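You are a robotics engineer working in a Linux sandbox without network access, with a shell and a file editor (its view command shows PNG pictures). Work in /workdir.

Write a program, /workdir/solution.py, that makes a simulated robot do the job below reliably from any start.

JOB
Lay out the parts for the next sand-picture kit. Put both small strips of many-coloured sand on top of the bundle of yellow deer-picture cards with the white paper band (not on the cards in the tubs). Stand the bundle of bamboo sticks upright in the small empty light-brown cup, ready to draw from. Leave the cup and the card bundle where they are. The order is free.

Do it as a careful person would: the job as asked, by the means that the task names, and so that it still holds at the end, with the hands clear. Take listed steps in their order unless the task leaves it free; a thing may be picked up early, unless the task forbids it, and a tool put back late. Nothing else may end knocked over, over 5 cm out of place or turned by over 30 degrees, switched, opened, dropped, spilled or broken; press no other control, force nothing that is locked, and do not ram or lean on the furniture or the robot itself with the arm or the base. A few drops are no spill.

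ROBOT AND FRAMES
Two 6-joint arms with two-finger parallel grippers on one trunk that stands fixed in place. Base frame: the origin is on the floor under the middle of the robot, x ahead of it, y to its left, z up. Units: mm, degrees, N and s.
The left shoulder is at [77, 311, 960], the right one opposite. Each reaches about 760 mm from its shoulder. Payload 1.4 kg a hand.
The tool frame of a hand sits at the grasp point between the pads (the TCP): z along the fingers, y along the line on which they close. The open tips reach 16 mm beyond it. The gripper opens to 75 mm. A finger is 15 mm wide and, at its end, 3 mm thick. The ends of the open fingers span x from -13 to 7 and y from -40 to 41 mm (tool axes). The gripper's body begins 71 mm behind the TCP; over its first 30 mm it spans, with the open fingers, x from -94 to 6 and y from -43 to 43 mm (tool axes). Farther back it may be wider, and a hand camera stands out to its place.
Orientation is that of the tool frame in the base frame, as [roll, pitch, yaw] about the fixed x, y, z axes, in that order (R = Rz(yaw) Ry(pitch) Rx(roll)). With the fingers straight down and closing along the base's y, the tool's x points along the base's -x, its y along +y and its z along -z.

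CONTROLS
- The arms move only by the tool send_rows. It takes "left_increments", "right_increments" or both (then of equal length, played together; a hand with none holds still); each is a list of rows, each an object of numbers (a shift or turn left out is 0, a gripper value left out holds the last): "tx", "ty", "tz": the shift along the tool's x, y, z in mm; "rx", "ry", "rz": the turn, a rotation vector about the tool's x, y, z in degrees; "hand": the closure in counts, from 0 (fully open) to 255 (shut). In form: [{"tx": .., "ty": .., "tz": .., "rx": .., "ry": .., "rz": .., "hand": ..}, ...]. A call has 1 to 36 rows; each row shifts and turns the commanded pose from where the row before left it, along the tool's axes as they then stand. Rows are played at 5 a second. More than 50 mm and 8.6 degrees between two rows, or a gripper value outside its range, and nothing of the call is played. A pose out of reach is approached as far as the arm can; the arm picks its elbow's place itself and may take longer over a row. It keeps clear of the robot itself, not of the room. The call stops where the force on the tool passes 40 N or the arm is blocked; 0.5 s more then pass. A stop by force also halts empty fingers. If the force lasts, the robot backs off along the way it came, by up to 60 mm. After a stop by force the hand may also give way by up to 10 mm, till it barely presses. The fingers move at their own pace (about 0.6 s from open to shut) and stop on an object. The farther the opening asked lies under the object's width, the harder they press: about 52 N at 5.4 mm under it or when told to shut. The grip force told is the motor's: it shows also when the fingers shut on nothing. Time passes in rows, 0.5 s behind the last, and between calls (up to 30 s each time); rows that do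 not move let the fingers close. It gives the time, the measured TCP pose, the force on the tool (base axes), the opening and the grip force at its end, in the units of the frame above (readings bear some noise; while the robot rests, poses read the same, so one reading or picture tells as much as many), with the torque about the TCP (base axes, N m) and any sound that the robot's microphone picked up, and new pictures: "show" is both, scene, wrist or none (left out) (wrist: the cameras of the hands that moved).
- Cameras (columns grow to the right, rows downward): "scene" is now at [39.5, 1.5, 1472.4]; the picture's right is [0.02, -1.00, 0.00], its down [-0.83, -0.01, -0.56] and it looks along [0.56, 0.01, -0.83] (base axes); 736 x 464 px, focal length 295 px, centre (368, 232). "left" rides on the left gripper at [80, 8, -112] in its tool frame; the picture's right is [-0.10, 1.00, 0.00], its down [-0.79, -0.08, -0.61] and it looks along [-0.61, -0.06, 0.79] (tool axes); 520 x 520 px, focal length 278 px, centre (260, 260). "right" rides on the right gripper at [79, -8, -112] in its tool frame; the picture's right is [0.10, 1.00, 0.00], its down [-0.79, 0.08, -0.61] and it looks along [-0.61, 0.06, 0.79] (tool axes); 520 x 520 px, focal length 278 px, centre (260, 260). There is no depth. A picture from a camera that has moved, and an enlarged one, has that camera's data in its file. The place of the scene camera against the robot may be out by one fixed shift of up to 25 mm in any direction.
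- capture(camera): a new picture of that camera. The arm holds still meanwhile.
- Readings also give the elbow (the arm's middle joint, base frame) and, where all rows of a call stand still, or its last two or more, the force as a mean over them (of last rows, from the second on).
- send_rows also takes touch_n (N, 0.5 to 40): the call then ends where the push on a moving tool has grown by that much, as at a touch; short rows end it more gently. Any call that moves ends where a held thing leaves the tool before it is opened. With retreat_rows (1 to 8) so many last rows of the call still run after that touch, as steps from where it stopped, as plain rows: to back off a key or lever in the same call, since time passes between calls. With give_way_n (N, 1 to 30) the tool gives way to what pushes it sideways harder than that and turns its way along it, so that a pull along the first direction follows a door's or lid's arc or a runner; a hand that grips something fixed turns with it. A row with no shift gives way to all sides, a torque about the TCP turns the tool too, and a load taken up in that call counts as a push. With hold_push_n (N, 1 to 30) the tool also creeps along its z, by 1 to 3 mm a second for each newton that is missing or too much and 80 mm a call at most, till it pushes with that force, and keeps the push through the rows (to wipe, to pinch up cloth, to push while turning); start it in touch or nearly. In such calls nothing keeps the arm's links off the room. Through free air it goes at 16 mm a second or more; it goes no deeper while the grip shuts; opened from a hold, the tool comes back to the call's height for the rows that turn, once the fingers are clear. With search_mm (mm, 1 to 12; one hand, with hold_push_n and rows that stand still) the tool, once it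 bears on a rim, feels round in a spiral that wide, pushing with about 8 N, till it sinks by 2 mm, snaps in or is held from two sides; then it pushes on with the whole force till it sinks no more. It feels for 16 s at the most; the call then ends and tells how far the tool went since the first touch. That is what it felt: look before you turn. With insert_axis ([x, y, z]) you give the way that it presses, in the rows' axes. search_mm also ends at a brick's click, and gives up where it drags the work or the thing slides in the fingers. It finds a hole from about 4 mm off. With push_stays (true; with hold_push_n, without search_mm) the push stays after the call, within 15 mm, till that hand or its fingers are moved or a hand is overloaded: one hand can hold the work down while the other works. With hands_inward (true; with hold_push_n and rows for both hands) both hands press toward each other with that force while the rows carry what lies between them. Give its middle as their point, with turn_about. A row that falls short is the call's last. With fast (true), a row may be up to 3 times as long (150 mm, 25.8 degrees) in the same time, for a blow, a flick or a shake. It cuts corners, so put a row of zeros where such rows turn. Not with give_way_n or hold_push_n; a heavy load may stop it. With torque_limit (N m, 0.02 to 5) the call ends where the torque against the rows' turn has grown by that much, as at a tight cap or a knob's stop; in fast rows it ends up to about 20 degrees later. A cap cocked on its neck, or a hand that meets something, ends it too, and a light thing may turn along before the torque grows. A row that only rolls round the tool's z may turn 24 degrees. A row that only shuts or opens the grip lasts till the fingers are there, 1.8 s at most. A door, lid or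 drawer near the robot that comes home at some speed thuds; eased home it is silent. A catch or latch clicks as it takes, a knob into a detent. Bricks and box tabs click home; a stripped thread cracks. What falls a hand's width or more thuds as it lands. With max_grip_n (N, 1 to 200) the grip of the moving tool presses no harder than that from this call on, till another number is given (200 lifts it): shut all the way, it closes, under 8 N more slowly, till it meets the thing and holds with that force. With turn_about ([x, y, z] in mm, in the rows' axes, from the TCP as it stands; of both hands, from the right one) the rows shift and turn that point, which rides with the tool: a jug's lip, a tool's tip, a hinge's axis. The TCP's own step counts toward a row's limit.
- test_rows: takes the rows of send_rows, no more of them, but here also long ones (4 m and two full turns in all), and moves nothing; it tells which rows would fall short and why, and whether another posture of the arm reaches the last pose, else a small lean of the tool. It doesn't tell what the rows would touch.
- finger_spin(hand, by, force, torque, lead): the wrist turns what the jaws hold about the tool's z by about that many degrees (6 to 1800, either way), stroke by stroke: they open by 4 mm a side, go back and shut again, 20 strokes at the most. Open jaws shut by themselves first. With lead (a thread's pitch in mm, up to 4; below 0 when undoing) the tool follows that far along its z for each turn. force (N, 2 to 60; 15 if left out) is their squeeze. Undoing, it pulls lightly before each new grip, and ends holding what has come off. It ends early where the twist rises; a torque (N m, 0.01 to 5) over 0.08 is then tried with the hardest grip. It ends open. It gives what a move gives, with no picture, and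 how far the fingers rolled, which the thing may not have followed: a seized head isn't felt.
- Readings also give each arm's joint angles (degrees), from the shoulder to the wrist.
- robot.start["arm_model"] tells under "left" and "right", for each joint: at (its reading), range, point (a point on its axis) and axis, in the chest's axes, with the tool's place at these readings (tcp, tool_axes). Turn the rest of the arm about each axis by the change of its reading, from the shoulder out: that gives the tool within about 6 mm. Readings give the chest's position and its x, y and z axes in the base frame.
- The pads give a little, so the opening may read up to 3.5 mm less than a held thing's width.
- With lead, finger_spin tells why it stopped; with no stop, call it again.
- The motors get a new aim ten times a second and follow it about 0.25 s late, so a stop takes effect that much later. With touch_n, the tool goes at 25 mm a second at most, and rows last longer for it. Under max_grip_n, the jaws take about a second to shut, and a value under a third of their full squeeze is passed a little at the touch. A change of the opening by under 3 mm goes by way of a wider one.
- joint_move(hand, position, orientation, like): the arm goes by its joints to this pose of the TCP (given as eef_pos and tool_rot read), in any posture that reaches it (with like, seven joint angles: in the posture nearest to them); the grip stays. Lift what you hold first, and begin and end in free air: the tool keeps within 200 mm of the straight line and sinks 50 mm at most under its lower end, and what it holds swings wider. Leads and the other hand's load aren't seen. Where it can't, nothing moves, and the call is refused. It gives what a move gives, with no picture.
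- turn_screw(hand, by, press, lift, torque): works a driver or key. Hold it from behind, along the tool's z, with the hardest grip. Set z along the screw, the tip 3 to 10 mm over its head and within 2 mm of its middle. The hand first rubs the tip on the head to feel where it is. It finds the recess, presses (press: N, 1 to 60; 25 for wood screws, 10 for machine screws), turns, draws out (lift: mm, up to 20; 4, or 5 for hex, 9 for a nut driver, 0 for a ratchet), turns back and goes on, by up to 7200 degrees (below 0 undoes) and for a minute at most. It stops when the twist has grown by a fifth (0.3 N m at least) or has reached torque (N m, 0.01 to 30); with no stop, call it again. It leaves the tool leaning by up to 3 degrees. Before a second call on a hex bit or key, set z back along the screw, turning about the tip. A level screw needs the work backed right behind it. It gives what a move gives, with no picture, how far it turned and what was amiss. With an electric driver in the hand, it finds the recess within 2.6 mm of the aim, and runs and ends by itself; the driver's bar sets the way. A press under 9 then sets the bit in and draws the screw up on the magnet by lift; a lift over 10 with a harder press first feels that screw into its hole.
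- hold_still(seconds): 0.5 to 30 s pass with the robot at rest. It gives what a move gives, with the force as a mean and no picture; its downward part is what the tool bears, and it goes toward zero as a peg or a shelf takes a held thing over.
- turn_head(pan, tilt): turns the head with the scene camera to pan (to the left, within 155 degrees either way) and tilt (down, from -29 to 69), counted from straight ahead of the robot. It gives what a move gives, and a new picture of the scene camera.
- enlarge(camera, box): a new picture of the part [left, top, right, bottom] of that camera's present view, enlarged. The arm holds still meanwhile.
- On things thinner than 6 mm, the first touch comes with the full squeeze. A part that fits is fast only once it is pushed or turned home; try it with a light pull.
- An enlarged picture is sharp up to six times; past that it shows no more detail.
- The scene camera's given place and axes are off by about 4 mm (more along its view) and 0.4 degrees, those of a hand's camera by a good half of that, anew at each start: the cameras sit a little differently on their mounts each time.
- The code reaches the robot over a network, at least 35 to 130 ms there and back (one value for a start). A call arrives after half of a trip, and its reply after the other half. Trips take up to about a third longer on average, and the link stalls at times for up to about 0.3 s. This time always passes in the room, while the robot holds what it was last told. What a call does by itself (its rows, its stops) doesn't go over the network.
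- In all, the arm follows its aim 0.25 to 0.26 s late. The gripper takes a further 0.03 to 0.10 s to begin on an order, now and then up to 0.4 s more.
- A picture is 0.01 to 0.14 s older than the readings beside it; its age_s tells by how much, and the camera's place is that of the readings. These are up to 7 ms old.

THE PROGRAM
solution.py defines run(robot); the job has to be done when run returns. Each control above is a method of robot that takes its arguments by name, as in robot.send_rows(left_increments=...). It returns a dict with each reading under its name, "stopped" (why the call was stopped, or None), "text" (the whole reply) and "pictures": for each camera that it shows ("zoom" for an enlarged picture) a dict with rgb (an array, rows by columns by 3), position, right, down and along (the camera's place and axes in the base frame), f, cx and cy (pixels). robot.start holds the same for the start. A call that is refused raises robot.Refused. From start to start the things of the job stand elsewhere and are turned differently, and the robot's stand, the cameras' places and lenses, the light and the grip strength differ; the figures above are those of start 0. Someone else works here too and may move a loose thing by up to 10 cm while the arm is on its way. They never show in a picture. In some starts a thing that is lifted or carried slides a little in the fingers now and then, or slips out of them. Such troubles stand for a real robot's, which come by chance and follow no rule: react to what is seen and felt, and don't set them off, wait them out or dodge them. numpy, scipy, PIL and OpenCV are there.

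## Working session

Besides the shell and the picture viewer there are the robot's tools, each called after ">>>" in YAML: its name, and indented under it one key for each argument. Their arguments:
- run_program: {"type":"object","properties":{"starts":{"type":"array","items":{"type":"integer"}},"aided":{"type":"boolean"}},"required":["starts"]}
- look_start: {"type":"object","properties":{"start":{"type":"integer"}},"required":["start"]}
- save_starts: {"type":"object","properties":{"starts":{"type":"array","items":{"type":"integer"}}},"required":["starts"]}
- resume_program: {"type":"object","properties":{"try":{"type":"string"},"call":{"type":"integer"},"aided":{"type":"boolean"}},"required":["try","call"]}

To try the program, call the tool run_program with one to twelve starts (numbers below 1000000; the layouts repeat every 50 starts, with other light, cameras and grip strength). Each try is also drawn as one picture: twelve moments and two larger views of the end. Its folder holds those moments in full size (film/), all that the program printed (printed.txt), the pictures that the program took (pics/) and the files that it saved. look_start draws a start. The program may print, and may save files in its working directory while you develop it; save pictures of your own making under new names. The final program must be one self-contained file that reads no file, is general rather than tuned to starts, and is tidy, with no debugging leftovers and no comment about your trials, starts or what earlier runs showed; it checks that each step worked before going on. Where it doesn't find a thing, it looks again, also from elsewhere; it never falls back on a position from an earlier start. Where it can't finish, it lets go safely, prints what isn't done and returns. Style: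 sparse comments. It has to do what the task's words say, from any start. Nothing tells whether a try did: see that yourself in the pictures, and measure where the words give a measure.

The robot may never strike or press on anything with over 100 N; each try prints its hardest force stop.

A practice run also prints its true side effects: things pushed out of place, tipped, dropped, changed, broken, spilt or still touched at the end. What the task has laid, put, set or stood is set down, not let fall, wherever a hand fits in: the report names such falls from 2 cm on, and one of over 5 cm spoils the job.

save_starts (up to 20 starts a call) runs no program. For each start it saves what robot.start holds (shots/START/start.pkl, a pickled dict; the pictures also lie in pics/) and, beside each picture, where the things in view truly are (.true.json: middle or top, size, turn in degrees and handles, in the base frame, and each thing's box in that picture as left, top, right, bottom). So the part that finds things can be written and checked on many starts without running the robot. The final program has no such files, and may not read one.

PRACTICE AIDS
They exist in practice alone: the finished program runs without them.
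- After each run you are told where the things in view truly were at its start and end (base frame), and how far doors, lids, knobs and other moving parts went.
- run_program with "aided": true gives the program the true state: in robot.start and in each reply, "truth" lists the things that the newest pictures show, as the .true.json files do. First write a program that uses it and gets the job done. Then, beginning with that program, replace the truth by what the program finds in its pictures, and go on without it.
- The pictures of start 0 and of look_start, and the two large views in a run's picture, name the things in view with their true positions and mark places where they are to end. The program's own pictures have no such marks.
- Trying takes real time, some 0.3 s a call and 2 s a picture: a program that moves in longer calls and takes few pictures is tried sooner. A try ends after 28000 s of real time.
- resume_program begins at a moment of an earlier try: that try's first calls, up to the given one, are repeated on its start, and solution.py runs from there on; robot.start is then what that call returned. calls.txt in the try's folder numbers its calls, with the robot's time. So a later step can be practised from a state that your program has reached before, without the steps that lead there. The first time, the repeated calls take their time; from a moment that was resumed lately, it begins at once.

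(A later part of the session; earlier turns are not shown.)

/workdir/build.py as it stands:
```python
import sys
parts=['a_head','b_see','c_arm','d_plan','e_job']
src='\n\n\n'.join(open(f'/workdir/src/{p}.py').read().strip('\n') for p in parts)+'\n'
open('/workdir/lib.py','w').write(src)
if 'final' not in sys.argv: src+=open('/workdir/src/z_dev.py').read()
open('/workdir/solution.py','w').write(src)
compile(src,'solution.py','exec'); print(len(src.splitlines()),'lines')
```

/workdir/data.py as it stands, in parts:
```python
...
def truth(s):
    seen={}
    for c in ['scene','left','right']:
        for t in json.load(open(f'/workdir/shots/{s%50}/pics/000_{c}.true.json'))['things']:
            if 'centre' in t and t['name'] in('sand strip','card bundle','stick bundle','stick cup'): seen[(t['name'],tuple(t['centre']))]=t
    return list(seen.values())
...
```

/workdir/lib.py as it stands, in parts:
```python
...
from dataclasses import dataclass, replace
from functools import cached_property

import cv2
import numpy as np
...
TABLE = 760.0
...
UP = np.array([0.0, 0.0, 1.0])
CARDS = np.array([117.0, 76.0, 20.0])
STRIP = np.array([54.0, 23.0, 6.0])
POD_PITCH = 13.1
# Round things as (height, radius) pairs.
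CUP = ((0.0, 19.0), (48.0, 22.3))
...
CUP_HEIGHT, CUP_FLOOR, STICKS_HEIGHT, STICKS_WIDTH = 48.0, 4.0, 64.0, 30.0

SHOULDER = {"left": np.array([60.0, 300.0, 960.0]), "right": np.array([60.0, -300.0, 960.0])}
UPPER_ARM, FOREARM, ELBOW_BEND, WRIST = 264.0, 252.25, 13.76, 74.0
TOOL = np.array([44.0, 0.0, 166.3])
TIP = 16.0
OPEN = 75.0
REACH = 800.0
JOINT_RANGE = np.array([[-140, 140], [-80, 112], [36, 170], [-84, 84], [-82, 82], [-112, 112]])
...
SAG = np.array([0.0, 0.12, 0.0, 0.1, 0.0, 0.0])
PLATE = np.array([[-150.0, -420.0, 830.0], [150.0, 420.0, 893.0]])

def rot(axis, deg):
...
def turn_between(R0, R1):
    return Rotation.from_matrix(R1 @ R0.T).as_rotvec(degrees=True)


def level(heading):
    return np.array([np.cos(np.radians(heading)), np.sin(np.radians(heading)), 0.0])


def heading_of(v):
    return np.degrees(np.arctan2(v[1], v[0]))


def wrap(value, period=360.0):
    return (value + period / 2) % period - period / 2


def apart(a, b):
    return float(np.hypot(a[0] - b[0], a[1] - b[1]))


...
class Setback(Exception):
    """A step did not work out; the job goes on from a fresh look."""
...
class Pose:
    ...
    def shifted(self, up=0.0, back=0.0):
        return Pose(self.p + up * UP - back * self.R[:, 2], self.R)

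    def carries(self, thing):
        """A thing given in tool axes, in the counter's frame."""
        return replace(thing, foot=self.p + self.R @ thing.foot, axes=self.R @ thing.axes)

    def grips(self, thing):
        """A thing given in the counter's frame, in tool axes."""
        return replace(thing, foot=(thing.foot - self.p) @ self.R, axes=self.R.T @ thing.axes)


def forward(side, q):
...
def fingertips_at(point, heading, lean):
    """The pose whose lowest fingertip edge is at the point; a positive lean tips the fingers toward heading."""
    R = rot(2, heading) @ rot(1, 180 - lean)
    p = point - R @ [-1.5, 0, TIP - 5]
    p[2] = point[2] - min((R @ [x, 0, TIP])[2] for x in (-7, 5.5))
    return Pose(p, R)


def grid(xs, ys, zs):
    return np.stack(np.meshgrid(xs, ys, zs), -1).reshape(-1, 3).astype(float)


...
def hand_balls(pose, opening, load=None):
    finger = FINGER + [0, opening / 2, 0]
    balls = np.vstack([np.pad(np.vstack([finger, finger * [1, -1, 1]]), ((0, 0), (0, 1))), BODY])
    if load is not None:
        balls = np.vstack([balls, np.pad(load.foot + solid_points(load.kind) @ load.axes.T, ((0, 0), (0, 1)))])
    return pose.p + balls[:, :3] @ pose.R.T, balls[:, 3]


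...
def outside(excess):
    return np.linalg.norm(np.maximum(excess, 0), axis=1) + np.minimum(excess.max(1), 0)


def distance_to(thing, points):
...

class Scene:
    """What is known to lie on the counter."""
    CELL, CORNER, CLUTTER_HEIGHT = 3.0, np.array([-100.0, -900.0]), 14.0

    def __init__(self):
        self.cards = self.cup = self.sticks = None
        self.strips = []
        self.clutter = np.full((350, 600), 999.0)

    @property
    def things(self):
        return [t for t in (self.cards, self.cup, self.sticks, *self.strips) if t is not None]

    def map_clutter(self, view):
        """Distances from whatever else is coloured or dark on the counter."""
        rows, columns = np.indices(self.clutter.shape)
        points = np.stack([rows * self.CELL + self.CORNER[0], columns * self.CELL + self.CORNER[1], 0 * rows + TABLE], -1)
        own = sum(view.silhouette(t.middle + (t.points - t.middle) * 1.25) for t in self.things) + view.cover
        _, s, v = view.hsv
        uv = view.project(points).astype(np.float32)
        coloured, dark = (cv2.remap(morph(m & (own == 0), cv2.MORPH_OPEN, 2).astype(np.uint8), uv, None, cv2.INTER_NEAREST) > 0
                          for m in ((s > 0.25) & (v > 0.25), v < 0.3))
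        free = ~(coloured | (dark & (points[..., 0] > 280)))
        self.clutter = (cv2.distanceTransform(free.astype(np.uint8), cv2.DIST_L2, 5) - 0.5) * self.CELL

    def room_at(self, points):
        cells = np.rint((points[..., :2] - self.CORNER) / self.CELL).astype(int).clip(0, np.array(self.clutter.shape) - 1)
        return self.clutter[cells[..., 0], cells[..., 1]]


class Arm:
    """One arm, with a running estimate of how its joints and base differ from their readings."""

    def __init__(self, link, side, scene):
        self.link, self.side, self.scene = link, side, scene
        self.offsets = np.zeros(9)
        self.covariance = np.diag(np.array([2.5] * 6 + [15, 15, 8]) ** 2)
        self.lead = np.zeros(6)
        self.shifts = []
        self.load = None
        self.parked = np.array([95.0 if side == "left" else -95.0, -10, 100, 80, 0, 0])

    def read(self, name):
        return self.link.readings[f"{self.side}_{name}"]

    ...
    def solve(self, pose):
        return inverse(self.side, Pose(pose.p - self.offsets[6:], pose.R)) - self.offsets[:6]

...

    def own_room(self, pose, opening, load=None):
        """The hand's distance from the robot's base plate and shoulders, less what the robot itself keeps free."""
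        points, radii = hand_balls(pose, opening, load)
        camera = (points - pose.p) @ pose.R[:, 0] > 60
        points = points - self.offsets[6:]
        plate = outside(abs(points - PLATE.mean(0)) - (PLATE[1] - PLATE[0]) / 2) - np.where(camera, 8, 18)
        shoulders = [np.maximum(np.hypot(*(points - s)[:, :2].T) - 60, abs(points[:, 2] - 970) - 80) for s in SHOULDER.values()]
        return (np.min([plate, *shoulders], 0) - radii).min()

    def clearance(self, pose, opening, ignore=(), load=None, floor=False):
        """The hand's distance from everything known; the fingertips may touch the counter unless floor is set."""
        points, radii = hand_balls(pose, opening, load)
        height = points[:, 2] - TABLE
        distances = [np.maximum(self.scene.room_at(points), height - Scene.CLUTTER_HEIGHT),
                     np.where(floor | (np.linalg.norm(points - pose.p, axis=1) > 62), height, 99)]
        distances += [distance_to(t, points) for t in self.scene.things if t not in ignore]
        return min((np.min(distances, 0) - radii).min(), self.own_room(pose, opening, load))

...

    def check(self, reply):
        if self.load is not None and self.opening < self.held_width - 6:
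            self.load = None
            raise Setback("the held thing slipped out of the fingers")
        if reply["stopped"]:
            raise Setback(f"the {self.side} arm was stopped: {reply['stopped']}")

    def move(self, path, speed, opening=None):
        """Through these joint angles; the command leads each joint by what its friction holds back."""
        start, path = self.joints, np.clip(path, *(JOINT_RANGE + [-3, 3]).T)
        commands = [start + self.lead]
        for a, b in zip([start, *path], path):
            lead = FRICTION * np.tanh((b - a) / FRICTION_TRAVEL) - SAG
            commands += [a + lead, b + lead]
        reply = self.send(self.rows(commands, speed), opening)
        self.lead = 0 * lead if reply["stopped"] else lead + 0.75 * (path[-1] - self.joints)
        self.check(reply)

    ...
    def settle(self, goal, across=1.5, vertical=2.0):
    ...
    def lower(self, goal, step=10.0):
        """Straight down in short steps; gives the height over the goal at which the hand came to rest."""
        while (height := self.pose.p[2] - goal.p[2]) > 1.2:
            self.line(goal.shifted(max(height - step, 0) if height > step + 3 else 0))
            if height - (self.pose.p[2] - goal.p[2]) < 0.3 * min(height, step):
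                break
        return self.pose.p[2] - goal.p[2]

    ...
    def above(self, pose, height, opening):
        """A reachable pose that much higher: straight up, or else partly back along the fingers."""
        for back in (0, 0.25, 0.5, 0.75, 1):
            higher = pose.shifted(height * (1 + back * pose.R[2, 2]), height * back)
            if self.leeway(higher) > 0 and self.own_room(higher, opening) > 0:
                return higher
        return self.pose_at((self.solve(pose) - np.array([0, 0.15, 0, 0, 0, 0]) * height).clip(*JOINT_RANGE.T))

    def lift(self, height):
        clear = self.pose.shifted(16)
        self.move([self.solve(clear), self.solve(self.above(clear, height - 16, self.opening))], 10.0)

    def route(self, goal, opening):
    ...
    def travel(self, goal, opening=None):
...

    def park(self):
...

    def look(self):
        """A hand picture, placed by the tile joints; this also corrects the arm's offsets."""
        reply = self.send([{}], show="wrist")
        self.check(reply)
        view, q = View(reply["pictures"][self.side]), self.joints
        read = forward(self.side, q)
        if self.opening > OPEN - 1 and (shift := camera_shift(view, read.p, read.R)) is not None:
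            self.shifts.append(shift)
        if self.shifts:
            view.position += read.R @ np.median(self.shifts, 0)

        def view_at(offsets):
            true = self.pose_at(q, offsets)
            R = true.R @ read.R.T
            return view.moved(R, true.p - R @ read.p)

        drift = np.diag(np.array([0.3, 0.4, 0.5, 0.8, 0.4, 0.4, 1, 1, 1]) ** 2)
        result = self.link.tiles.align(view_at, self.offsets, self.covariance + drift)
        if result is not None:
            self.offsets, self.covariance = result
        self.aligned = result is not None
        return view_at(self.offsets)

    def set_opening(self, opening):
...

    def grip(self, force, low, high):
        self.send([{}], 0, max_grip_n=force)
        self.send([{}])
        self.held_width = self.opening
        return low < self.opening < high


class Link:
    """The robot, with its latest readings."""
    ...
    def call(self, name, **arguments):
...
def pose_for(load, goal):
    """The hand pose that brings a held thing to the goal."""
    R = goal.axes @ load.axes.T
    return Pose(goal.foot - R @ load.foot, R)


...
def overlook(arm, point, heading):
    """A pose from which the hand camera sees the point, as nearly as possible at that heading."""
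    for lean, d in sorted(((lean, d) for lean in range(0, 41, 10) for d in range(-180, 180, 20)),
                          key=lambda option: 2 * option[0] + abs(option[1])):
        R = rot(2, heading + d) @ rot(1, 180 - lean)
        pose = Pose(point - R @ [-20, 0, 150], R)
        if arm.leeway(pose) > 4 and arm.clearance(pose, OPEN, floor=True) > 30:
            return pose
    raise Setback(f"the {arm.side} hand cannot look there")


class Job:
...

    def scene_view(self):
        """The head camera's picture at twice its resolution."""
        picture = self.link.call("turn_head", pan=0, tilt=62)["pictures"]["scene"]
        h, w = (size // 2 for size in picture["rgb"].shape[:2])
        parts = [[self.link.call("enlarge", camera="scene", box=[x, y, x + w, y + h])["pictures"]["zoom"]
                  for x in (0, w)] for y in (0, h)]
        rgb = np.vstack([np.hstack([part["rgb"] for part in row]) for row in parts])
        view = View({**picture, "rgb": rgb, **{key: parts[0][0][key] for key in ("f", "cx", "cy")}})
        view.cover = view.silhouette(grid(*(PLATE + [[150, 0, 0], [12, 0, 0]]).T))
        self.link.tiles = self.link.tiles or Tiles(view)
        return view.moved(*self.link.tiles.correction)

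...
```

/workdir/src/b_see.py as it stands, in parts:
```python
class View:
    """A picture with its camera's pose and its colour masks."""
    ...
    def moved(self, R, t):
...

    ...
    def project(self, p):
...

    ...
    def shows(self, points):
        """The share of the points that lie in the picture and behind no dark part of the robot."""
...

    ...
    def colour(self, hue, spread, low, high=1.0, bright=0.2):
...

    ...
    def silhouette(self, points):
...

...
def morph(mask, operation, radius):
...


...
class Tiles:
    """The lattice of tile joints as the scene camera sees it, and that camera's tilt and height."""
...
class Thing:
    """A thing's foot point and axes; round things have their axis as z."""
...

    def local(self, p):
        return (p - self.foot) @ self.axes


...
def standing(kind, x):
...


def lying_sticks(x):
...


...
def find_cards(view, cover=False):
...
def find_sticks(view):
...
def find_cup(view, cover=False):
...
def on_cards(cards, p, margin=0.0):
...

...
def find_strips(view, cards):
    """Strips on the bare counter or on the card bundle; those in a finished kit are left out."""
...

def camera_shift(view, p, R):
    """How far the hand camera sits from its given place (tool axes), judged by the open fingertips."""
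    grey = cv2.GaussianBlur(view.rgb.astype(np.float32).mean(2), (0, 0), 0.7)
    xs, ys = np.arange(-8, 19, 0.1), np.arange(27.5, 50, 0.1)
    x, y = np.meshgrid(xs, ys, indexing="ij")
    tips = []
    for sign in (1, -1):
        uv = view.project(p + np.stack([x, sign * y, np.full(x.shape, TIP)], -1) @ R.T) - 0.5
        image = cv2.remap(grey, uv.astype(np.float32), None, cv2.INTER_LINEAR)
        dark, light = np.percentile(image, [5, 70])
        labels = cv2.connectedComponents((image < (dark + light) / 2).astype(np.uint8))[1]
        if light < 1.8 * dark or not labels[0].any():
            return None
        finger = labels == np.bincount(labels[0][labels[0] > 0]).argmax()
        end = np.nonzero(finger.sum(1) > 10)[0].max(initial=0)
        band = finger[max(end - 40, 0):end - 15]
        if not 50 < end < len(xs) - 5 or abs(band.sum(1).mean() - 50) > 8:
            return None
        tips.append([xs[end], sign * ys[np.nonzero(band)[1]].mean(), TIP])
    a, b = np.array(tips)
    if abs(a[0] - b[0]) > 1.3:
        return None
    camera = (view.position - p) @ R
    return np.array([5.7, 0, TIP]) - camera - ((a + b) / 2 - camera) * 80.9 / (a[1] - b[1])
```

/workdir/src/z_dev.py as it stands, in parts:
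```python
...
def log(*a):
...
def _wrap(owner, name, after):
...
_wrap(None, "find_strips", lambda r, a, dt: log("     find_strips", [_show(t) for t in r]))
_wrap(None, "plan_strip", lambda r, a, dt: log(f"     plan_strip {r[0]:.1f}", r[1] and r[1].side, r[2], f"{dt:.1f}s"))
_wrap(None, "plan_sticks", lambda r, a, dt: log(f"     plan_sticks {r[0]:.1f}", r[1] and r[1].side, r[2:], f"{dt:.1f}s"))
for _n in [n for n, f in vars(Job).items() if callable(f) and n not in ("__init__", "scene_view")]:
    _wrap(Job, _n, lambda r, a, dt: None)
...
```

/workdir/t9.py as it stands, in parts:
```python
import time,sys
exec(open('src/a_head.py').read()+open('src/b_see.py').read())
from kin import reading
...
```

```bash
cd /workdir && cp -r src src_v1 && cat > src/d_plan.py <<'E'
@dataclass(frozen=True)
class Grasp:
    """How a hand takes a thing: turned against its heading, leaning, with the fingertips ahead of and over its foot."""
    cost: float
    width: float
    spare: float
    turn: float
    lean: float
    ahead: float
    height: float
    skew: float = 0.0

    @property
    def opening(self):
        return min(self.width + self.spare + 0.4 * abs(self.skew), OPEN)

    def pose(self, thing):
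        heading = thing.heading + self.turn
        return fingertips_at(thing.foot + self.ahead * level(heading) + self.height * UP, heading + self.skew, self.lean)

    def load(self, thing):
        """The thing in tool axes, once the closing fingers have squared it."""
        return replace(self, skew=0).pose(thing).grips(thing)


def strip_grasps():
    ways = ((STRIP[1], (0, 180), (0, -13, 13, -19), (0, -10, 10, -20, 20, -30, 30)),
            (STRIP[0], (90, 270), (0, -5), (0, -7, 7, -14, 14)))
    for width, *choices in ways:
        for turning, ahead, skew, spare, lean in product(*choices, (20, 12), LEANS):
            cost = (lean / 22) ** 2 * (3 if lean < 0 else 1) + (20 - spare) / 6
            cost += 2.5 + abs(ahead) / 3 + abs(skew) / 4 if width == STRIP[0] else abs(ahead) / 8 + abs(skew) / 6
            yield Grasp(cost, width, spare, turning, lean, ahead, 0.5, skew)


def upright_grasps():
    for turning, spare, lean in product(range(0, 360, 15), (36, 18), LEANS):
        yield Grasp((lean / 25) ** 2 + (36 - spare) / 9, STICKS_WIDTH, spare, turning, lean, 0, 49)


def lying_grasps():
    for turning, spare, lean in product((0, 180), (26, 14), LEANS):
        yield Grasp((26 - spare) / 9, STICKS_WIDTH, spare, turning, lean, (-47 if turning else 47) + 0.1 * lean, -10.5)


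LEANS = (-28, -23, -17, -9, 0, 8, 15, 21, 27, 32, 36, 40, 43, 46, 48)
STRIP_GRASPS, UPRIGHT_GRASPS, LYING_GRASPS = (
    sorted(grasps(), key=lambda g: g.cost) for grasps in (strip_grasps, upright_grasps, lying_grasps))
PLAIN_GRASPS = [g for g in STRIP_GRASPS if (g.ahead, g.skew, g.spare) == (0, 0, 20) and g.lean in (-17, 0, 21, 32, 43)]


def approach_height(thing, support):
    """From how high the hand comes straight down to take or put the thing."""
    if thing.kind == "strip":
        return 14.0
    return CUP_HEIGHT + 6 if support is not None else 28.0


def tightness(arm, pose, opening, thing, ignore=None):
    """A cost for taking or putting the thing at this hand pose; infinite if the arm cannot."""
    if (leeway := arm.leeway(pose)) < 0:
        return np.inf
    support = arm.scene.support(thing)
    height = approach_height(thing, support)
    leeway = min(leeway, arm.leeway(pose.shifted(height + 2)), arm.leeway(pose.shifted(height, 40)))
    room = 99 if leeway >= 0 else -1
    for rise in (0, height / 2, height + 2, height + 24):
        if room >= 1.5:
            higher = pose.shifted(rise) if rise < height + 3 else arm.above(pose, rise, opening)
            room = min(room, arm.clearance(higher, opening, (thing, support, ignore)))
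    if room < 1.5:
        return np.inf
    failures = sum(distance(pose, failed) < 0.5 for failed in arm.failed)
    return max(8 - leeway, 0) / 4 + max(9 - room, 0) / 2 + (arm.solve(pose)[5] / 150) ** 2 + 3 * failures


def distance(a, b):
    return np.linalg.norm(a.p - b.p) / 100 + np.linalg.norm(turn_between(a.R, b.R)) / 40


def ranked(slots):
    """Slots are (cost, the thing as it would stand there)."""
    return sorted((slot for slot in slots if slot[0] < np.inf), key=lambda slot: slot[0])


def turned(slots, angles):
    return [(cost, replace(thing, axes=rot(2, angle) @ thing.axes)) for cost, thing in slots for angle in angles]


def strip_gap(a, b):
    corners = (a.local(b.points)[:, :2], b.local(a.points)[:, :2])
    return max((np.maximum(c.min(0), -c.max(0)) - STRIP[:2] / 2).max() for c in corners)


def crowding(gap):
    return max(16 - gap, 0) / 4 + max(6 - gap, 0) if gap > 2 else np.inf


def card_places(cards):
    for angle, u, v in product(range(0, 180, 15), (0, -7, 7, -14, 14, -21, 21, -28, 28, -35, 35, -42, 42), (0, -9, 9, -18, 18, -24, 24)):
        margin = (CARDS[:2] / 2 - np.abs([u, v]) - abs(rot(2, angle)[:2, :2]) @ STRIP[:2] / 2).min()
        if margin > -1:
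            cost = max(11 - margin, 0) / 3 + max(3 - margin, 0) / 2 + abs(angle - 90) / 90 + np.hypot(u, v) / 60
            yield cost, Thing("strip", cards.foot + cards.axes @ [u, v, CARDS[2]], cards.axes @ rot(2, angle))


def card_slots(arms, strip):
    """Places on the cards that are clear of a strip lying there, or leave a good one to the strip that follows."""
    scene = arms[0].scene
    others = [s for s in scene.strips if s is not strip]
    lying = [s for s in others if scene.support(s) is not None]
    slots = ranked((cost + sum(crowding(strip_gap(slot, s)) for s in lying), slot) for cost, slot in card_places(scene.cards))
    if others and not lying:
        slots = ranked((cost + awkwardness(arms, slot, strip), slot) for cost, slot in slots)
        slots = ranked((cost + second_best(slot, slots), slot) for cost, slot in slots) or slots
    return turned(slots, (0, 180))


def awkwardness(arms, slot, strip):
    least = np.inf
    for grasp, arm in product(PLAIN_GRASPS, arms):
        if grasp.cost < least - 1:
            least = min(least, grasp.cost + tightness(arm, grasp.pose(slot), grasp.width + RELEASE, slot, strip))
    return least


def second_best(first, slots):
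    least = np.inf
    for cost, slot in slots:
        if cost < least and apart(first.foot, slot.foot) > STRIP[1] + 6:
            least = min(least, cost + crowding(strip_gap(first, slot) - 4))
    return least


def cup_slots(cup):
    return turned([(0.0, Thing("sticks", cup.foot + CUP_FLOOR * UP, np.eye(3)))], range(0, 360, 15))


def counter_slots(scene, thing, toward):
    """Bare spots between places where things have stood, which are sure to be on the counter."""
    cells = {tuple(np.rint((a + (b - a) * t)[:2] / 25) * 25) for a, b in product(scene.places, repeat=2) for t in (0, 0.25, 0.5)}
    points = np.array([[x, y, TABLE] for x, y in sorted(cells)])
    room = np.min([scene.room_at(points)] + [distance_to(t, points) for t in scene.things if t is not thing], 0)
    spots = ranked((apart(p, toward) / 60, p) for p in points[room > 50])[:25]
    slots = turned([(cost, Thing(thing.kind, p, np.eye(3))) for cost, p in spots], range(0, 360, 30))
    if not thing.upright:
        # If it cannot be stood up in one go, it is first laid with its top toward the robot.
        facing = [(cost + 12, p, 180 + angle) for cost, p in spots for angle in (-60, -30, 0, 30, 60)]
        slots += [(cost, replace(lying_sticks([*p[:2], h]), axes=rot(2, h - thing.heading) @ thing.axes)) for cost, p, h in facing]
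    return ranked(slots)


def pose_for(load, goal):
    """The hand pose that brings a held thing to the goal."""
    R = goal.axes @ load.axes.T
    return Pose(goal.foot - R @ load.foot, R)


def best_goal(arm, load, width, slots, ignore=None, bound=np.inf):
    """(cost, goal) of the best slot for a held thing."""
    choice = np.inf, None
    for cost, goal in slots:
        if cost >= min(choice[0], bound):
            break
        cost += tightness(arm, pose_for(load, goal).shifted(1), width + RELEASE, goal, ignore)
        if cost < choice[0]:
            choice = cost, goal
    return choice


def plan(arms, thing, slots):
    """(arm, grasp) for taking the thing so that the same hand can put it in one of the slots, or None."""
    grasps = STRIP_GRASPS if thing.kind == "strip" else UPRIGHT_GRASPS if thing.upright else LYING_GRASPS
    least, choice, puts = np.inf, None, {}
    for grasp, arm in product(grasps, arms):
        if not slots or grasp.cost + slots[0][0] >= least:
            break
        cost = grasp.cost + apart(SHOULDER[arm.side], thing.foot) / 1000 + tightness(arm, grasp.pose(thing), grasp.opening, thing)
        if cost + slots[0][0] < least:
            key = arm.side, grasp.width, grasp.lean, grasp.ahead
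            if key not in puts:
                puts[key] = best_goal(arm, grasp.load(thing), grasp.width, slots, thing, least - grasp.cost)[0]
            if cost + puts[key] < least:
                least, choice = cost + puts[key], (arm, grasp)
    return choice


def overlook(arm, point, heading):
    """A pose from which the hand camera sees the point, as nearly as possible at that heading."""
    for lean, angle in sorted(product(range(0, 41, 10), range(-180, 180, 20)), key=lambda o: 2 * o[0] + abs(o[1])):
        R = rot(2, heading + angle) @ rot(1, 180 - lean)
        pose = Pose(point - R @ [-20, 0, 150], R)
        if arm.leeway(pose) > 4 and arm.clearance(pose, OPEN, floor=True) > 25:
            return pose
    raise Setback(f"the {arm.side} hand cannot look there")
E
cat > src/e_job.py <<'E'
class Job:
    ROUNDS, ATTEMPTS = 16, 6

    def __init__(self, robot):
        self.link, self.scene = Link(robot), Scene()
        self.arms = [Arm(self.link, side, self.scene) for side in SHOULDER]
        self.attempts = []

    def head_view(self):
        """The head camera's picture at twice its resolution."""
        picture = self.link.call("turn_head", pan=0, tilt=62)["pictures"]["scene"]
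        h, w = (size // 2 for size in picture["rgb"].shape[:2])
        parts = [[self.link.call("enlarge", camera="scene", box=[x, y, x + w, y + h])["pictures"]["zoom"]
                  for x in (0, w)] for y in (0, h)]
        rgb = np.vstack([np.hstack([part["rgb"] for part in row]) for row in parts])
        view = View({**picture, "rgb": rgb, **{key: parts[0][0][key] for key in ("f", "cx", "cy")}})
        view.cover = view.silhouette(grid(*(PLATE + [[150, 0, 0], [6, 0, 0]]).T))
        self.link.tiles = self.link.tiles or Tiles(view)
        return view.moved(*self.link.tiles.correction)

    def survey(self):
        """Find everything anew from the head, and with the hand cameras what it cannot see."""
        for arm in self.arms:
            arm.park()
        scene, views = self.scene, [self.head_view()]
        before = scene.things + [scene.dropped] * (scene.dropped is not None)
        scene.cards = scene.cup = scene.sticks = None
        scene.observe(views)
        if scene.missing:
            self.search(views, [t.foot for t in before if t.kind in scene.missing])

    def search(self, views, hints):
        scene = self.scene
        middle = np.mean(scene.places or [[400, 0, TABLE]], 0)
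        points = grid((60, 200, 380, 560), np.arange(-720, 721, 180), [TABLE])
        points = [p for p in points if scene.room_at(p) > 40 and (p[0] > PLATE[1, 0] or abs(p[1]) > PLATE[1, 1])]
        points.sort(key=lambda p: apart(p, middle) + 400 * views[0].shows(p + grid((-60, 0, 60), (-60, 0, 60), [0])))
        for point in (hints + points)[:10]:
            arm = self.nearest_arm(point)
            if scene.missing and apart(SHOULDER[arm.side], point) < REACH - 150:
                for other in self.arms:
                    if other is not arm:
                        other.park()
                try:
                    view = self.look_at(arm, point)
                except Setback:
                    continue
                views.append(view)
                scene.observe(views)
        for arm in self.arms:
            arm.park()

    def nearest_arm(self, point):
        return min(self.arms, key=lambda arm: apart(SHOULDER[arm.side], point))

    @staticmethod
    def look_at(arm, point, heading=None):
        arm.travel(overlook(arm, point, heading_of(point - SHOULDER[arm.side]) if heading is None else heading), OPEN)
        return arm.look()

    def find_again(self, view, thing, within, angle):
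        others = [s for s in self.scene.strips if s is not thing]
        seen = find_strips(view, self.scene.cards) if thing.kind == "strip" else [find_sticks(view)]
        seen = [t for t in seen if t is not None and all(apart(t.foot, s.foot) > 12 for s in others)]
        found = min(seen, key=lambda t: apart(t.foot, thing.foot), default=None)
        if found is None or apart(found.foot, thing.foot) > within or np.linalg.norm(turn_between(found.axes, thing.axes)) > angle:
            raise Setback(f"the {NAMES[thing.kind]} is not where it was")
        thing.foot, thing.axes = found.foot, found.axes
        self.scene.seat_sticks()

    def goal_slots(self, thing):
        if thing.kind == "strip":
            return card_slots(self.arms, thing)
        return cup_slots(self.scene.cup) if thing.upright else []

    def choose(self, arms, thing, slots):
        """(arm, grasp, slots) for going straight to the goal, or else to a spot nearer to it."""
        if choice := plan(arms, thing, slots):
            return *choice, slots
        slots = counter_slots(self.scene, thing, self.scene.goal_of(thing).foot)
        return *(plan(arms, thing, slots) or (None, None)), slots

    def bring(self, thing):
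        slots = self.goal_slots(thing)
        arm, grasp, _ = self.choose(self.arms, thing, slots)
        if arm is None:
            # An arm's reach is known exactly only once it has taken a picture.
            arm = min(self.arms, key=lambda a: apart(SHOULDER[a.side], thing.foot) + 100 * a.has_looked)
        arm.aim = grasp and grasp.pose(thing)
        self.find_again(self.look_at(arm, thing.middle, grasp and thing.heading + grasp.turn), thing, 130, 180)
        _, grasp, slots = self.choose([arm], thing, slots if thing.upright else [])
        if grasp is None:
            raise Setback(f"the {arm.side} hand cannot take the {NAMES[thing.kind]}")
        self.take(arm, thing, grasp)
        self.put(arm, slots)

    def take(self, arm, thing, grasp):
        scene = self.scene
        height = approach_height(thing, None)
        arm.aim = grasp.pose(thing)
        arm.travel(arm.above(arm.aim, height + 24, OPEN))
        self.find_again(arm.look(), thing, 14, 14)
        pose = grasp.pose(thing)
        arm.set_opening(grasp.opening)
        arm.settle(pose.shifted(height), 2, 3)
        # A strip is so flat that the fingertips have to rest on what it lies on.
        if arm.lower(pose.shifted(-1.5 if thing.kind == "strip" else 0)) > 5:
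            raise Setback(f"the fingers did not get down beside the {NAMES[thing.kind]}")
        if thing.kind == "sticks":
            arm.settle(pose)
        if not arm.grip(15 if thing.kind == "strip" else 20, grasp.width - 8, grasp.width + 5):
            raise Setback(f"the fingers missed the {NAMES[thing.kind]}")
        arm.load = grasp.load(thing) if thing.kind == "strip" else arm.pose.grips(thing)
        in_cup = thing.kind == "sticks" and scene.support(thing) is not None
        scene.remove(thing)
        arm.lift(36 + 30 * in_cup, 16 + 36 * in_cup)

    def check_goal(self, arm, goal):
        """The goal as the hand camera now sees it, or None if what it rests on has been moved."""
        scene, view = self.scene, arm.look()
        support = scene.support(goal)
        strips = [s for s in scene.strips if scene.support(s) is not None]
        cover = np.any([view.silhouette(t.grown(1.15)) for t in (arm.pose.carries(arm.load), *strips)], 0)
        if support is None:
            if coloured_share(view, goal.grown(1.8), cover, 0) > 0.2:
                raise Setback("the spot is not bare")
            return goal
        found = (find_cards if support.kind == "cards" else find_cup)(view, cover)
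        if found is None or found.score < 0.85 or found.seen < 0.35:
            if coloured_share(view, support.points, cover, 1) < 0.5:
                raise Setback(f"the {NAMES[support.kind]} is not where it was")
            return goal
        angle, shift = wrap(found.heading - support.heading, 180), apart(found.foot, support.foot)
        goal = Pose(found.foot, rot(2, angle)).carries(replace(goal, foot=goal.foot - support.foot))
        support.foot, support.axes = found.foot, rot(2, angle) @ support.axes
        if shift < 10 and abs(angle) < 10:
            return goal
        if support.kind == "cards":
            seen = [s for s in find_strips(view, support) if not cover[tuple(view.project(s.middle).astype(int)[::-1])]]
            scene.strips = [s for s in scene.strips if s not in strips] + [s for s in seen if scene.support(s) is not None]
        return None

    def put(self, arm, slots):
        scene = self.scene
        for _ in range(3):
            goal = best_goal(arm, arm.load, arm.held_width, slots)[1]
            if goal is None:
                raise Setback(f"the {arm.side} hand has no place for the {NAMES[arm.load.kind]}")
            height = approach_height(goal, scene.support(goal))
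            arm.aim = pose_for(arm.load, goal)
            arm.travel(arm.above(arm.aim, height + 19, arm.opening))
            if (checked := self.check_goal(arm, goal)) is not None:
                break
            slots = self.goal_slots(goal)
        else:
            raise Setback("the goal keeps moving")
        pose = pose_for(arm.load, checked)
        arm.settle(pose.shifted(height), 1.8, 3)
        if arm.lower(pose.shifted(-1)) > 14:
            arm.lift(height / 2 + 16)
            raise Setback(f"the {NAMES[goal.kind]} met something on its way down")
        arm.release()
        scene.add(checked)
        arm.lift(36 if goal.kind == "strip" else 50)

    def free_hands(self):
        """Set down what is still held, and take the fingers away from whatever they are at."""
        for arm in self.arms:
            if arm.load is not None:
                held = arm.pose.carries(arm.load)
                try:
                    self.put(arm, counter_slots(self.scene, held, held.foot))
                except Setback as setback:
                    print(setback)
            if arm.load is not None:
                arm.lower(arm.pose.shifted(TABLE - arm.pose.carries(arm.load).points[:, 2].min()))
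            if arm.pose.p[2] < TABLE + 120:
                arm.release()
                arm.lift(50)

    def next_thing(self):
        """What is still to be brought and has been tried least."""
        def tried(thing):
            return sum(apart(thing.foot, p) < 60 for p in self.attempts)

        things = [t for t in self.scene.out_of_place if self.scene.goal_of(t) is not None and tried(t) < self.ATTEMPTS]
        return min(things, key=tried, default=None)

    def work(self):
        upset = False
        for number in range(self.ROUNDS + 2):
            try:
                if upset:
                    self.free_hands()
                upset = False
                self.survey()
                if (thing := self.next_thing()) is None or number >= self.ROUNDS:
                    break
                self.attempts.append(thing.foot)
                self.bring(thing)
            except (Setback, ValueError, cv2.error) as setback:
                print(setback)
                upset = True
                for arm in self.arms:
                    arm.failed += [arm.aim] * (arm.aim is not None)
            for arm in self.arms:
                arm.aim = None
        for kind in self.scene.missing:
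            print(f"Not done: a {NAMES[kind]} was not found.")
        for thing in self.scene.out_of_place:
            print(f"Not done: a {NAMES[thing.kind]} is not in its place.")


def run(robot):
    Job(robot).work()
E
python3 - <<'E'
p='src/a_head.py'; s=open(p).read()
s=s.replace('from functools import cached_property\n','from functools import cached_property\nfrom itertools import product\n')
s=s.replace('PLATE = np.array([[-150.0, -420.0, 830.0], [150.0, 420.0, 893.0]])','PLATE = np.array([[-165.0, -432.0, 790.0], [165.0, 432.0, 856.0]])')
s=s.replace('OPEN = 75.0\n','OPEN, RELEASE = 75.0, 11.0\n')
s=s.replace('POD_PITCH = 13.1\n','POD_PITCH = 13.1\n').replace('\nSHOULDER =','NAMES = {"cards": "card bundle", "strip": "sand strip", "cup": "cup", "sticks": "stick bundle"}\n\nSHOULDER =')
open(p,'w').write(s)

p='src/b_see.py'; s=open(p).read()
s=s.replace('''    def local(self, p):''','''    def grown(self, factor):
        return self.middle + (self.points - self.middle) * factor

    def local(self, p):''')
s=s.replace('''def camera_shift(''','''def coloured_share(view, points, cover, if_hidden):
    """How much of the outline of these points shows something other than the bare counter."""
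    area = view.silhouette(points) & ~morph(view.hidden | cover, cv2.MORPH_DILATE, 3)
    coloured = view.colour(42, 30, 0.115) | view.colour(0, 180, 0.3)
    return coloured[area].mean() if area.sum() > 150 else if_hidden


def camera_shift(''')
open(p,'w').write(s)

p='src/c_arm.py'; s=open(p).read()
old=s[s.index('class Scene:'):s.index('    def map_clutter')]
new='''class Scene:
    """What is known to lie on the counter."""
    CELL, CORNER, CLUTTER_HEIGHT = 3.0, np.array([-100.0, -900.0]), 14.0

    def __init__(self):
        self.cards = self.cup = self.sticks = self.dropped = None
        self.strips, self.places = [], []
        self.clutter = np.full((350, 600), 999.0)

    @property
    def things(self):
        return [t for t in (self.cards, self.cup, self.sticks, *self.strips) if t is not None]

    @property
    def missing(self):
        return [kind for kind in ("cards", "cup", "sticks") if getattr(self, kind) is None] + ["strip"] * (2 - len(self.strips))

    @property
    def out_of_place(self):
        """The sticks and strips that are not at their goal, or got there only by falling."""
        things = [t for t in (self.sticks, *self.strips) if t is not None]
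        alike = [t for t in things if self.dropped is not None and t.kind == self.dropped.kind]
        fallen = min(alike, key=lambda t: apart(t.foot, self.dropped.foot), default=None)
        return [t for t in things if t is fallen or not self.is_at_goal(t)]

    def goal_of(self, thing):
        return self.cards if thing.kind == "strip" else self.cup

    def support(self, thing):
        """The cards or the cup, if the thing rests on or in them."""
        goal = self.goal_of(thing)
        return goal if goal is not None and thing.upright and distance_to(goal, thing.foot[None])[0] < 0.5 else None

    def is_at_goal(self, thing):
        if thing.kind == "sticks":
            return self.support(thing) is not None and apart(thing.foot, self.cup.foot) < 13
        return on_cards(self.cards, thing.points, -6) and all(strip_gap(thing, s) > -5 for s in self.strips if s is not thing)

    def seat_sticks(self):
        if self.sticks is not None and self.support(self.sticks) is not None:
            self.sticks.foot[2] = TABLE + CUP_FLOOR

    def add(self, thing):
        if thing.kind == "strip":
            self.strips.append(thing)
        else:
            self.sticks = thing

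    def remove(self, thing):
        self.strips = [s for s in self.strips if s is not thing]
        self.sticks = None if thing is self.sticks else self.sticks
        if self.dropped is not None and self.dropped.kind == thing.kind:
            self.dropped = None

    def observe(self, views):
        """Fill in what is missing from the last of these views; the first is the head's."""
        self.cards = self.cards or find_cards(views[-1])
        self.cup = self.cup or find_cup(views[-1])
        self.sticks = self.sticks or find_sticks(views[-1])
        self.seat_sticks()
        self.strips = []
        for view in views:
            self.strips += [s for s in find_strips(view, self.cards) if all(apart(s.foot, t.foot) > 14 for t in self.strips)]
        self.strips = sorted(self.strips, key=lambda s: apart(s.foot, (self.cards or s).foot))[:2]
        self.places += [t.foot for t in self.things if all(apart(t.foot, p) > 30 for p in self.places)]
        self.map_clutter(views[0])

'''
s=s.replace(old,new)
s=s.replace("view.silhouette(t.middle + (t.points - t.middle) * 1.25)","view.silhouette(t.grown(1.25))")
s=s.replace('''        self.shifts = []
        self.load = None
''','''        self.shifts, self.failed = [], []
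        self.load = self.aim = None
        self.held_width, self.has_looked = 0.0, False
''')
old=s[s.index('    def own_room'):s.index('    def clearance')]
new='''    def own_room(self, pose, opening, load=None):
        """The hand's distance from the robot's base plate and shoulders, both as it is and as the robot reads it."""
        if pose.p[0] > 480:
            return 99.0
        poses = Pose(pose.p - self.offsets[6:], pose.R), forward(self.side, self.solve(pose))
        points, radii = (np.concatenate(parts) for parts in zip(*(hand_balls(p, opening, load) for p in poses)))
        plate = outside(abs(points - PLATE.mean(0)) - (PLATE[1] - PLATE[0]) / 2)
        shoulders = [np.maximum(np.hypot(*(points - s)[:, :2].T) - 60, abs(points[:, 2] - 950) - 100) for s in SHOULDER.values()]
        return (np.min([plate, *shoulders], 0) - radii).min() - 5

'''
s=s.replace(old,new)
old=s[s.index('    def check(self'):s.index('    def move(self')]
new='''    def check(self, reply):
        if self.load is not None and self.opening < self.held_width - 6:
            self.scene.dropped, self.load, self.aim = self.pose.carries(self.load), None, None
            raise Setback(f"the {NAMES[self.scene.dropped.kind]} slipped out of the fingers")
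        if reply["stopped"] or "out of reach" in reply["text"]:
            self.lead = np.zeros(6)
            raise Setback(f"the {self.side} arm was stopped: {reply['stopped'] or 'out of reach'}")

'''
s=s.replace(old,new)
s=s.replace('self.lead = 0 * lead if reply["stopped"] else lead + 0.75 * (path[-1] - self.joints)','self.lead = lead + 0.75 * (path[-1] - self.joints)')
s=s.replace('''    def lift(self, height):
        clear = self.pose.shifted(16)
        self.move([self.solve(clear), self.solve(self.above(clear, height - 16, self.opening))], 10.0)
''','''    def lift(self, height, straight=16.0):
        clear = self.pose.shifted(straight)
        self.move([self.solve(clear), self.solve(self.above(clear, height - straight, self.opening))], 10.0)
''')
s=s.replace("        self.aligned = result is not None\n","        self.has_looked = self.aligned = result is not None\n")
s=s.replace('''    def grip(self''','''    def release(self):
        self.load = None
        self.set_opening(self.opening + RELEASE + 2)

    def grip(self''')
open(p,'w').write(s)

p='src/z_dev.py'; s=open(p).read()
s=s.replace('scene_view','head_view')
a=s.index('_wrap(None, "plan_strip"'); b=s.index('for _n in [n for n, f in vars(Job)')
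s=s[:a]+'''_wrap(None, "plan", lambda r, a, dt: log(f"     plan {len(a[2])} slots", r and (r[0].side, r[1]), f"{dt:.1f}s"))
_wrap(None, "card_slots", lambda r, a, dt: log(f"     card_slots {len(r)} {dt:.1f}s"))
_wrap(None, "coloured_share", lambda r, a, dt: log(f"     coloured_share {r:.2f}"))
_wrap(Arm, "lower", lambda r, a, dt: log(f"     lowered to {r:.1f}"))
'''+s[b:]
s=s.replace('if callable(f) and n not in ("__init__", "head_view")','if callable(f) and n not in ("__init__", "head_view", "look_at")')
open(p,'w').write(s)
E
python3 build.py
cat > t10.py <<'E'
import time,sys
from lib import *
from data import truth
np.set_printoptions(precision=1,suppress=True,linewidth=200)
class R: start={}
def job_of(s,shift=(0,0)):
    job=Job(R); sc=job.scene
    for t in truth(s):
        x=[*(np.array(t['centre'][:2])+shift),t['yaw']]
        if t['name']=='card bundle': sc.cards=standing('cards',x)
        elif t['name']=='stick cup': sc.cup=standing('cup',x[:2])
        elif t['name']=='stick bundle': sc.sticks=standing('sticks',x[:2])
        else: sc.strips.append(standing('strip',x))
    sc.places=[t.foot for t in sc.things]; sc.strips.sort(key=lambda s:apart(s.foot,sc.cards.foot))
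    return job
def simulate(job):
    sc=job.scene; txt=[]
    for n in range(8):
        t=job.next_thing()
        if t is None: break
        job.attempts.append(t.foot); t0=time.time()
        arm,g,slots=job.choose(job.arms,t,job.goal_slots(t))
        if arm is None: txt.append(f'{t.kind} NONE {time.time()-t0:.0f}s'); job.attempts+=[t.foot]*9; continue
        c,goal=best_goal(arm,g.load(t),g.width,slots,t); sc.remove(t); sc.add(goal)
        at=sc.support(goal)
        txt.append(f'{arm.side[0]} {t.kind[:3]} w{g.width:.0f} L{g.lean} a{g.ahead:.0f} k{g.skew:.0f} s{g.spare} '+('RELAY'+('' if goal.upright else '-lying') if at is None else '' if t.kind=='sticks' else f'{sc.cards.local(goal.foot)[:2].round()} {wrap(goal.heading-sc.cards.heading,180):.0f}')+f' {time.time()-t0:.0f}s')
    return txt
if __name__=='__main__':
  for s in (map(int,sys.argv[1:]) if sys.argv[1:] else range(30)): print(s,' | '.join(simulate(job_of(s))),flush=True)
E
time python3 t10.py
```

```text
1428 lines
0 r sti w30 L15 a0 k0 s36  0s | l str w23 L40 a0 k0 s20 [-35.  -0.] -90 3s | l str w23 L43 a0 k0 s20 [ 7. -0.] -90 0s
1 l sti w30 L0 a0 k0 s36  1s | l str w23 L0 a0 k0 s20 [35.  0.] 90 5s | l str w23 L-17 a13 k0 s20 [-21.  -9.] 0 4s
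2 r sti w30 L0 a0 k0 s36  0s | r str w23 L27 a0 k0 s20 [-35.   0.] -90 3s | l str w23 L21 a0 k0 s20 [ 7. -0.] -90 0s
3 r sti w30 L8 a0 k0 s36  0s | l str w23 L0 a0 k0 s20 [35.  0.] 90 3s | l str w23 L27 a0 k0 s20 [-7.  0.] 90 0s
4 r sti w30 L0 a0 k0 s36  0s | r str w54 L36 a0 k0 s20 [-35.  -0.] -90 3s | l str w23 L0 a0 k0 s20 [7. 0.] -90 0s
5 l sti w30 L21 a0 k0 s36  1s | l str w23 L-9 a0 k0 s20 [21.  9.] 30 7s | l str w23 L-9 a13 k0 s20 [-35.  -0.] -75 1s
6 r sti w30 L0 a0 k0 s36  0s | l str w23 L8 a0 k0 s20 [-35.  -0.] -90 3s | l str w23 L48 a0 k0 s20 [7. 0.] -90 0s
7 r sti w30 L15 a0 k0 s36  0s | r str w23 L21 a0 k0 s20 [35. -0.] -90 3s | l str w23 L40 a0 k0 s20 [-7. -0.] -90 0s
8 r sti w30 L0 a0 k0 s36  0s | r str w23 L8 a0 k0 s20 [14. -0.] -90 3s | l str w23 L15 a0 k0 s20 [-28.   0.] -90 0s
9 r sti w30 L0 a0 k0 s36  0s | r str w23 L8 a0 k0 s20 [14. -0.] -90 3s | l str w23 L0 a0 k0 s20 [-28.  -0.] 90 0s
10 r sti w30 L0 a0 k0 s36  0s | l str w23 L0 a0 k0 s20 [35.  0.] -90 3s | r str w23 L36 a0 k0 s20 [-7. -0.] 90 0s
11 r sti w30 L15 a0 k0 s36  0s | l str w23 L0 a0 k0 s20 [28.  0.] 90 3s | l str w23 L0 a0 k0 s20 [-14.  -0.] 90 0s
12 r sti w30 L0 a0 k0 s36  0s | l str w23 L0 a0 k0 s20 [35.  0.] -90 3s | l str w23 L0 a0 k0 s20 [-7. -0.] -90 0s
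13 r sti w30 L0 a0 k0 s36  0s | l str w23 L0 a0 k0 s20 [14.  0.] -90 3s | r str w54 L21 a0 k0 s20 [-28.   0.] -75 0s
14 r sti w30 L0 a0 k0 s36  0s | l str w23 L48 a0 k10 s20 [-28.   0.] -90 3s | l str w23 L32 a0 k0 s20 [14.  0.] -90 0s
15 r sti w30 L0 a0 k0 s36  0s | r str w54 L27 a0 k0 s20 [-14.  -0.] -90 3s | l str w23 L43 a0 k10 s20 [28. -0.] -90 0s
16 r sti w30 L8 a0 k0 s36  0s | l str w23 L15 a0 k0 s20 [-35.   0.] -90 3s | l str w54 L27 a0 k0 s20 [ 7. -0.] 90 0s
17 r sti w30 L15 a0 k0 s36  0s | l str w54 L27 a0 k0 s20 [-14.  -0.] 90 3s | l str w23 L46 a-13 k0 s20 [28.  0.] -75 1s
18 r sti w30 L0 a0 k0 s36  0s | l str w23 L15 a0 k0 s20 [35.  0.] 90 3s | r str w23 L15 a0 k0 s20 [-7.  0.] 90 0s
19 r sti w30 L8 a0 k0 s36  1s | l str w23 L8 a0 k0 s20 [35.  0.] 90 3s | r str w23 L32 a0 k0 s20 [-21.  -0.] -45 0s
20 r sti w30 L0 a0 k0 s36  0s | r str w23 L0 a0 k0 s20 [-35.  -0.] -90 3s | l str w23 L48 a0 k0 s20 [21.  0.] 45 0s
21 r sti w30 L0 a0 k0 s36  0s | l str w23 L21 a0 k0 s20 [35.  0.] -90 3s | r str w23 L32 a0 k0 s20 [-7. -0.] -90 0s
22 r sti w30 L0 a0 k0 s36  0s | l str w54 L48 a0 k0 s20 [21. -0.] -90 3s | l str w23 L36 a0 k0 s20 [-21.   0.] -90 0s
23 r sti w30 L8 a0 k0 s36  0s | r str w23 L40 a0 k0 s20 [-35.   0.] -90 3s | l str w54 L36 a0 k0 s20 [7. 0.] -90 0s
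24 r sti w30 L0 a0 k0 s36  0s | l str w23 L0 a0 k0 s20 [-35.  -0.] -90 3s | l str w23 L0 a0 k0 s20 [7. 0.] -90 0s
25 r sti w30 L0 a0 k0 s36  0s | l str w23 L0 a0 k0 s20 [14.  0.] -90 4s | r str w23 L8 a0 k0 s20 [-28.  -0.] -90 0s
26 r sti w30 L32 a0 k0 s36  0s | l str w23 L0 a0 k0 s20 [-35.   0.] -90 3s | l str w54 L27 a0 k0 s20 [7. 0.] -90 0s
27 r sti w30 L8 a0 k0 s36  0s | l str w23 L0 a0 k0 s20 [35.  0.] -90 3s | l str w23 L21 a0 k0 s20 [-7.  0.] -90 0s
28 r sti w30 L0 a0 k0 s36  0s | l str w23 L0 a0 k0 s20 [35. -0.] -90 3s | l str w23 L0 a0 k0 s20 [-7.  0.] -90 0s
29 r sti w30 L15 a0 k0 s36  0s | l str w23 L8 a0 k0 s20 [35.  0.] 90 3s | l str w54 L21 a0 k0 s20 [-7. -0.] 90 0s
real	1m57.047s
user	1m56.915s
sys	0m0.168s
```

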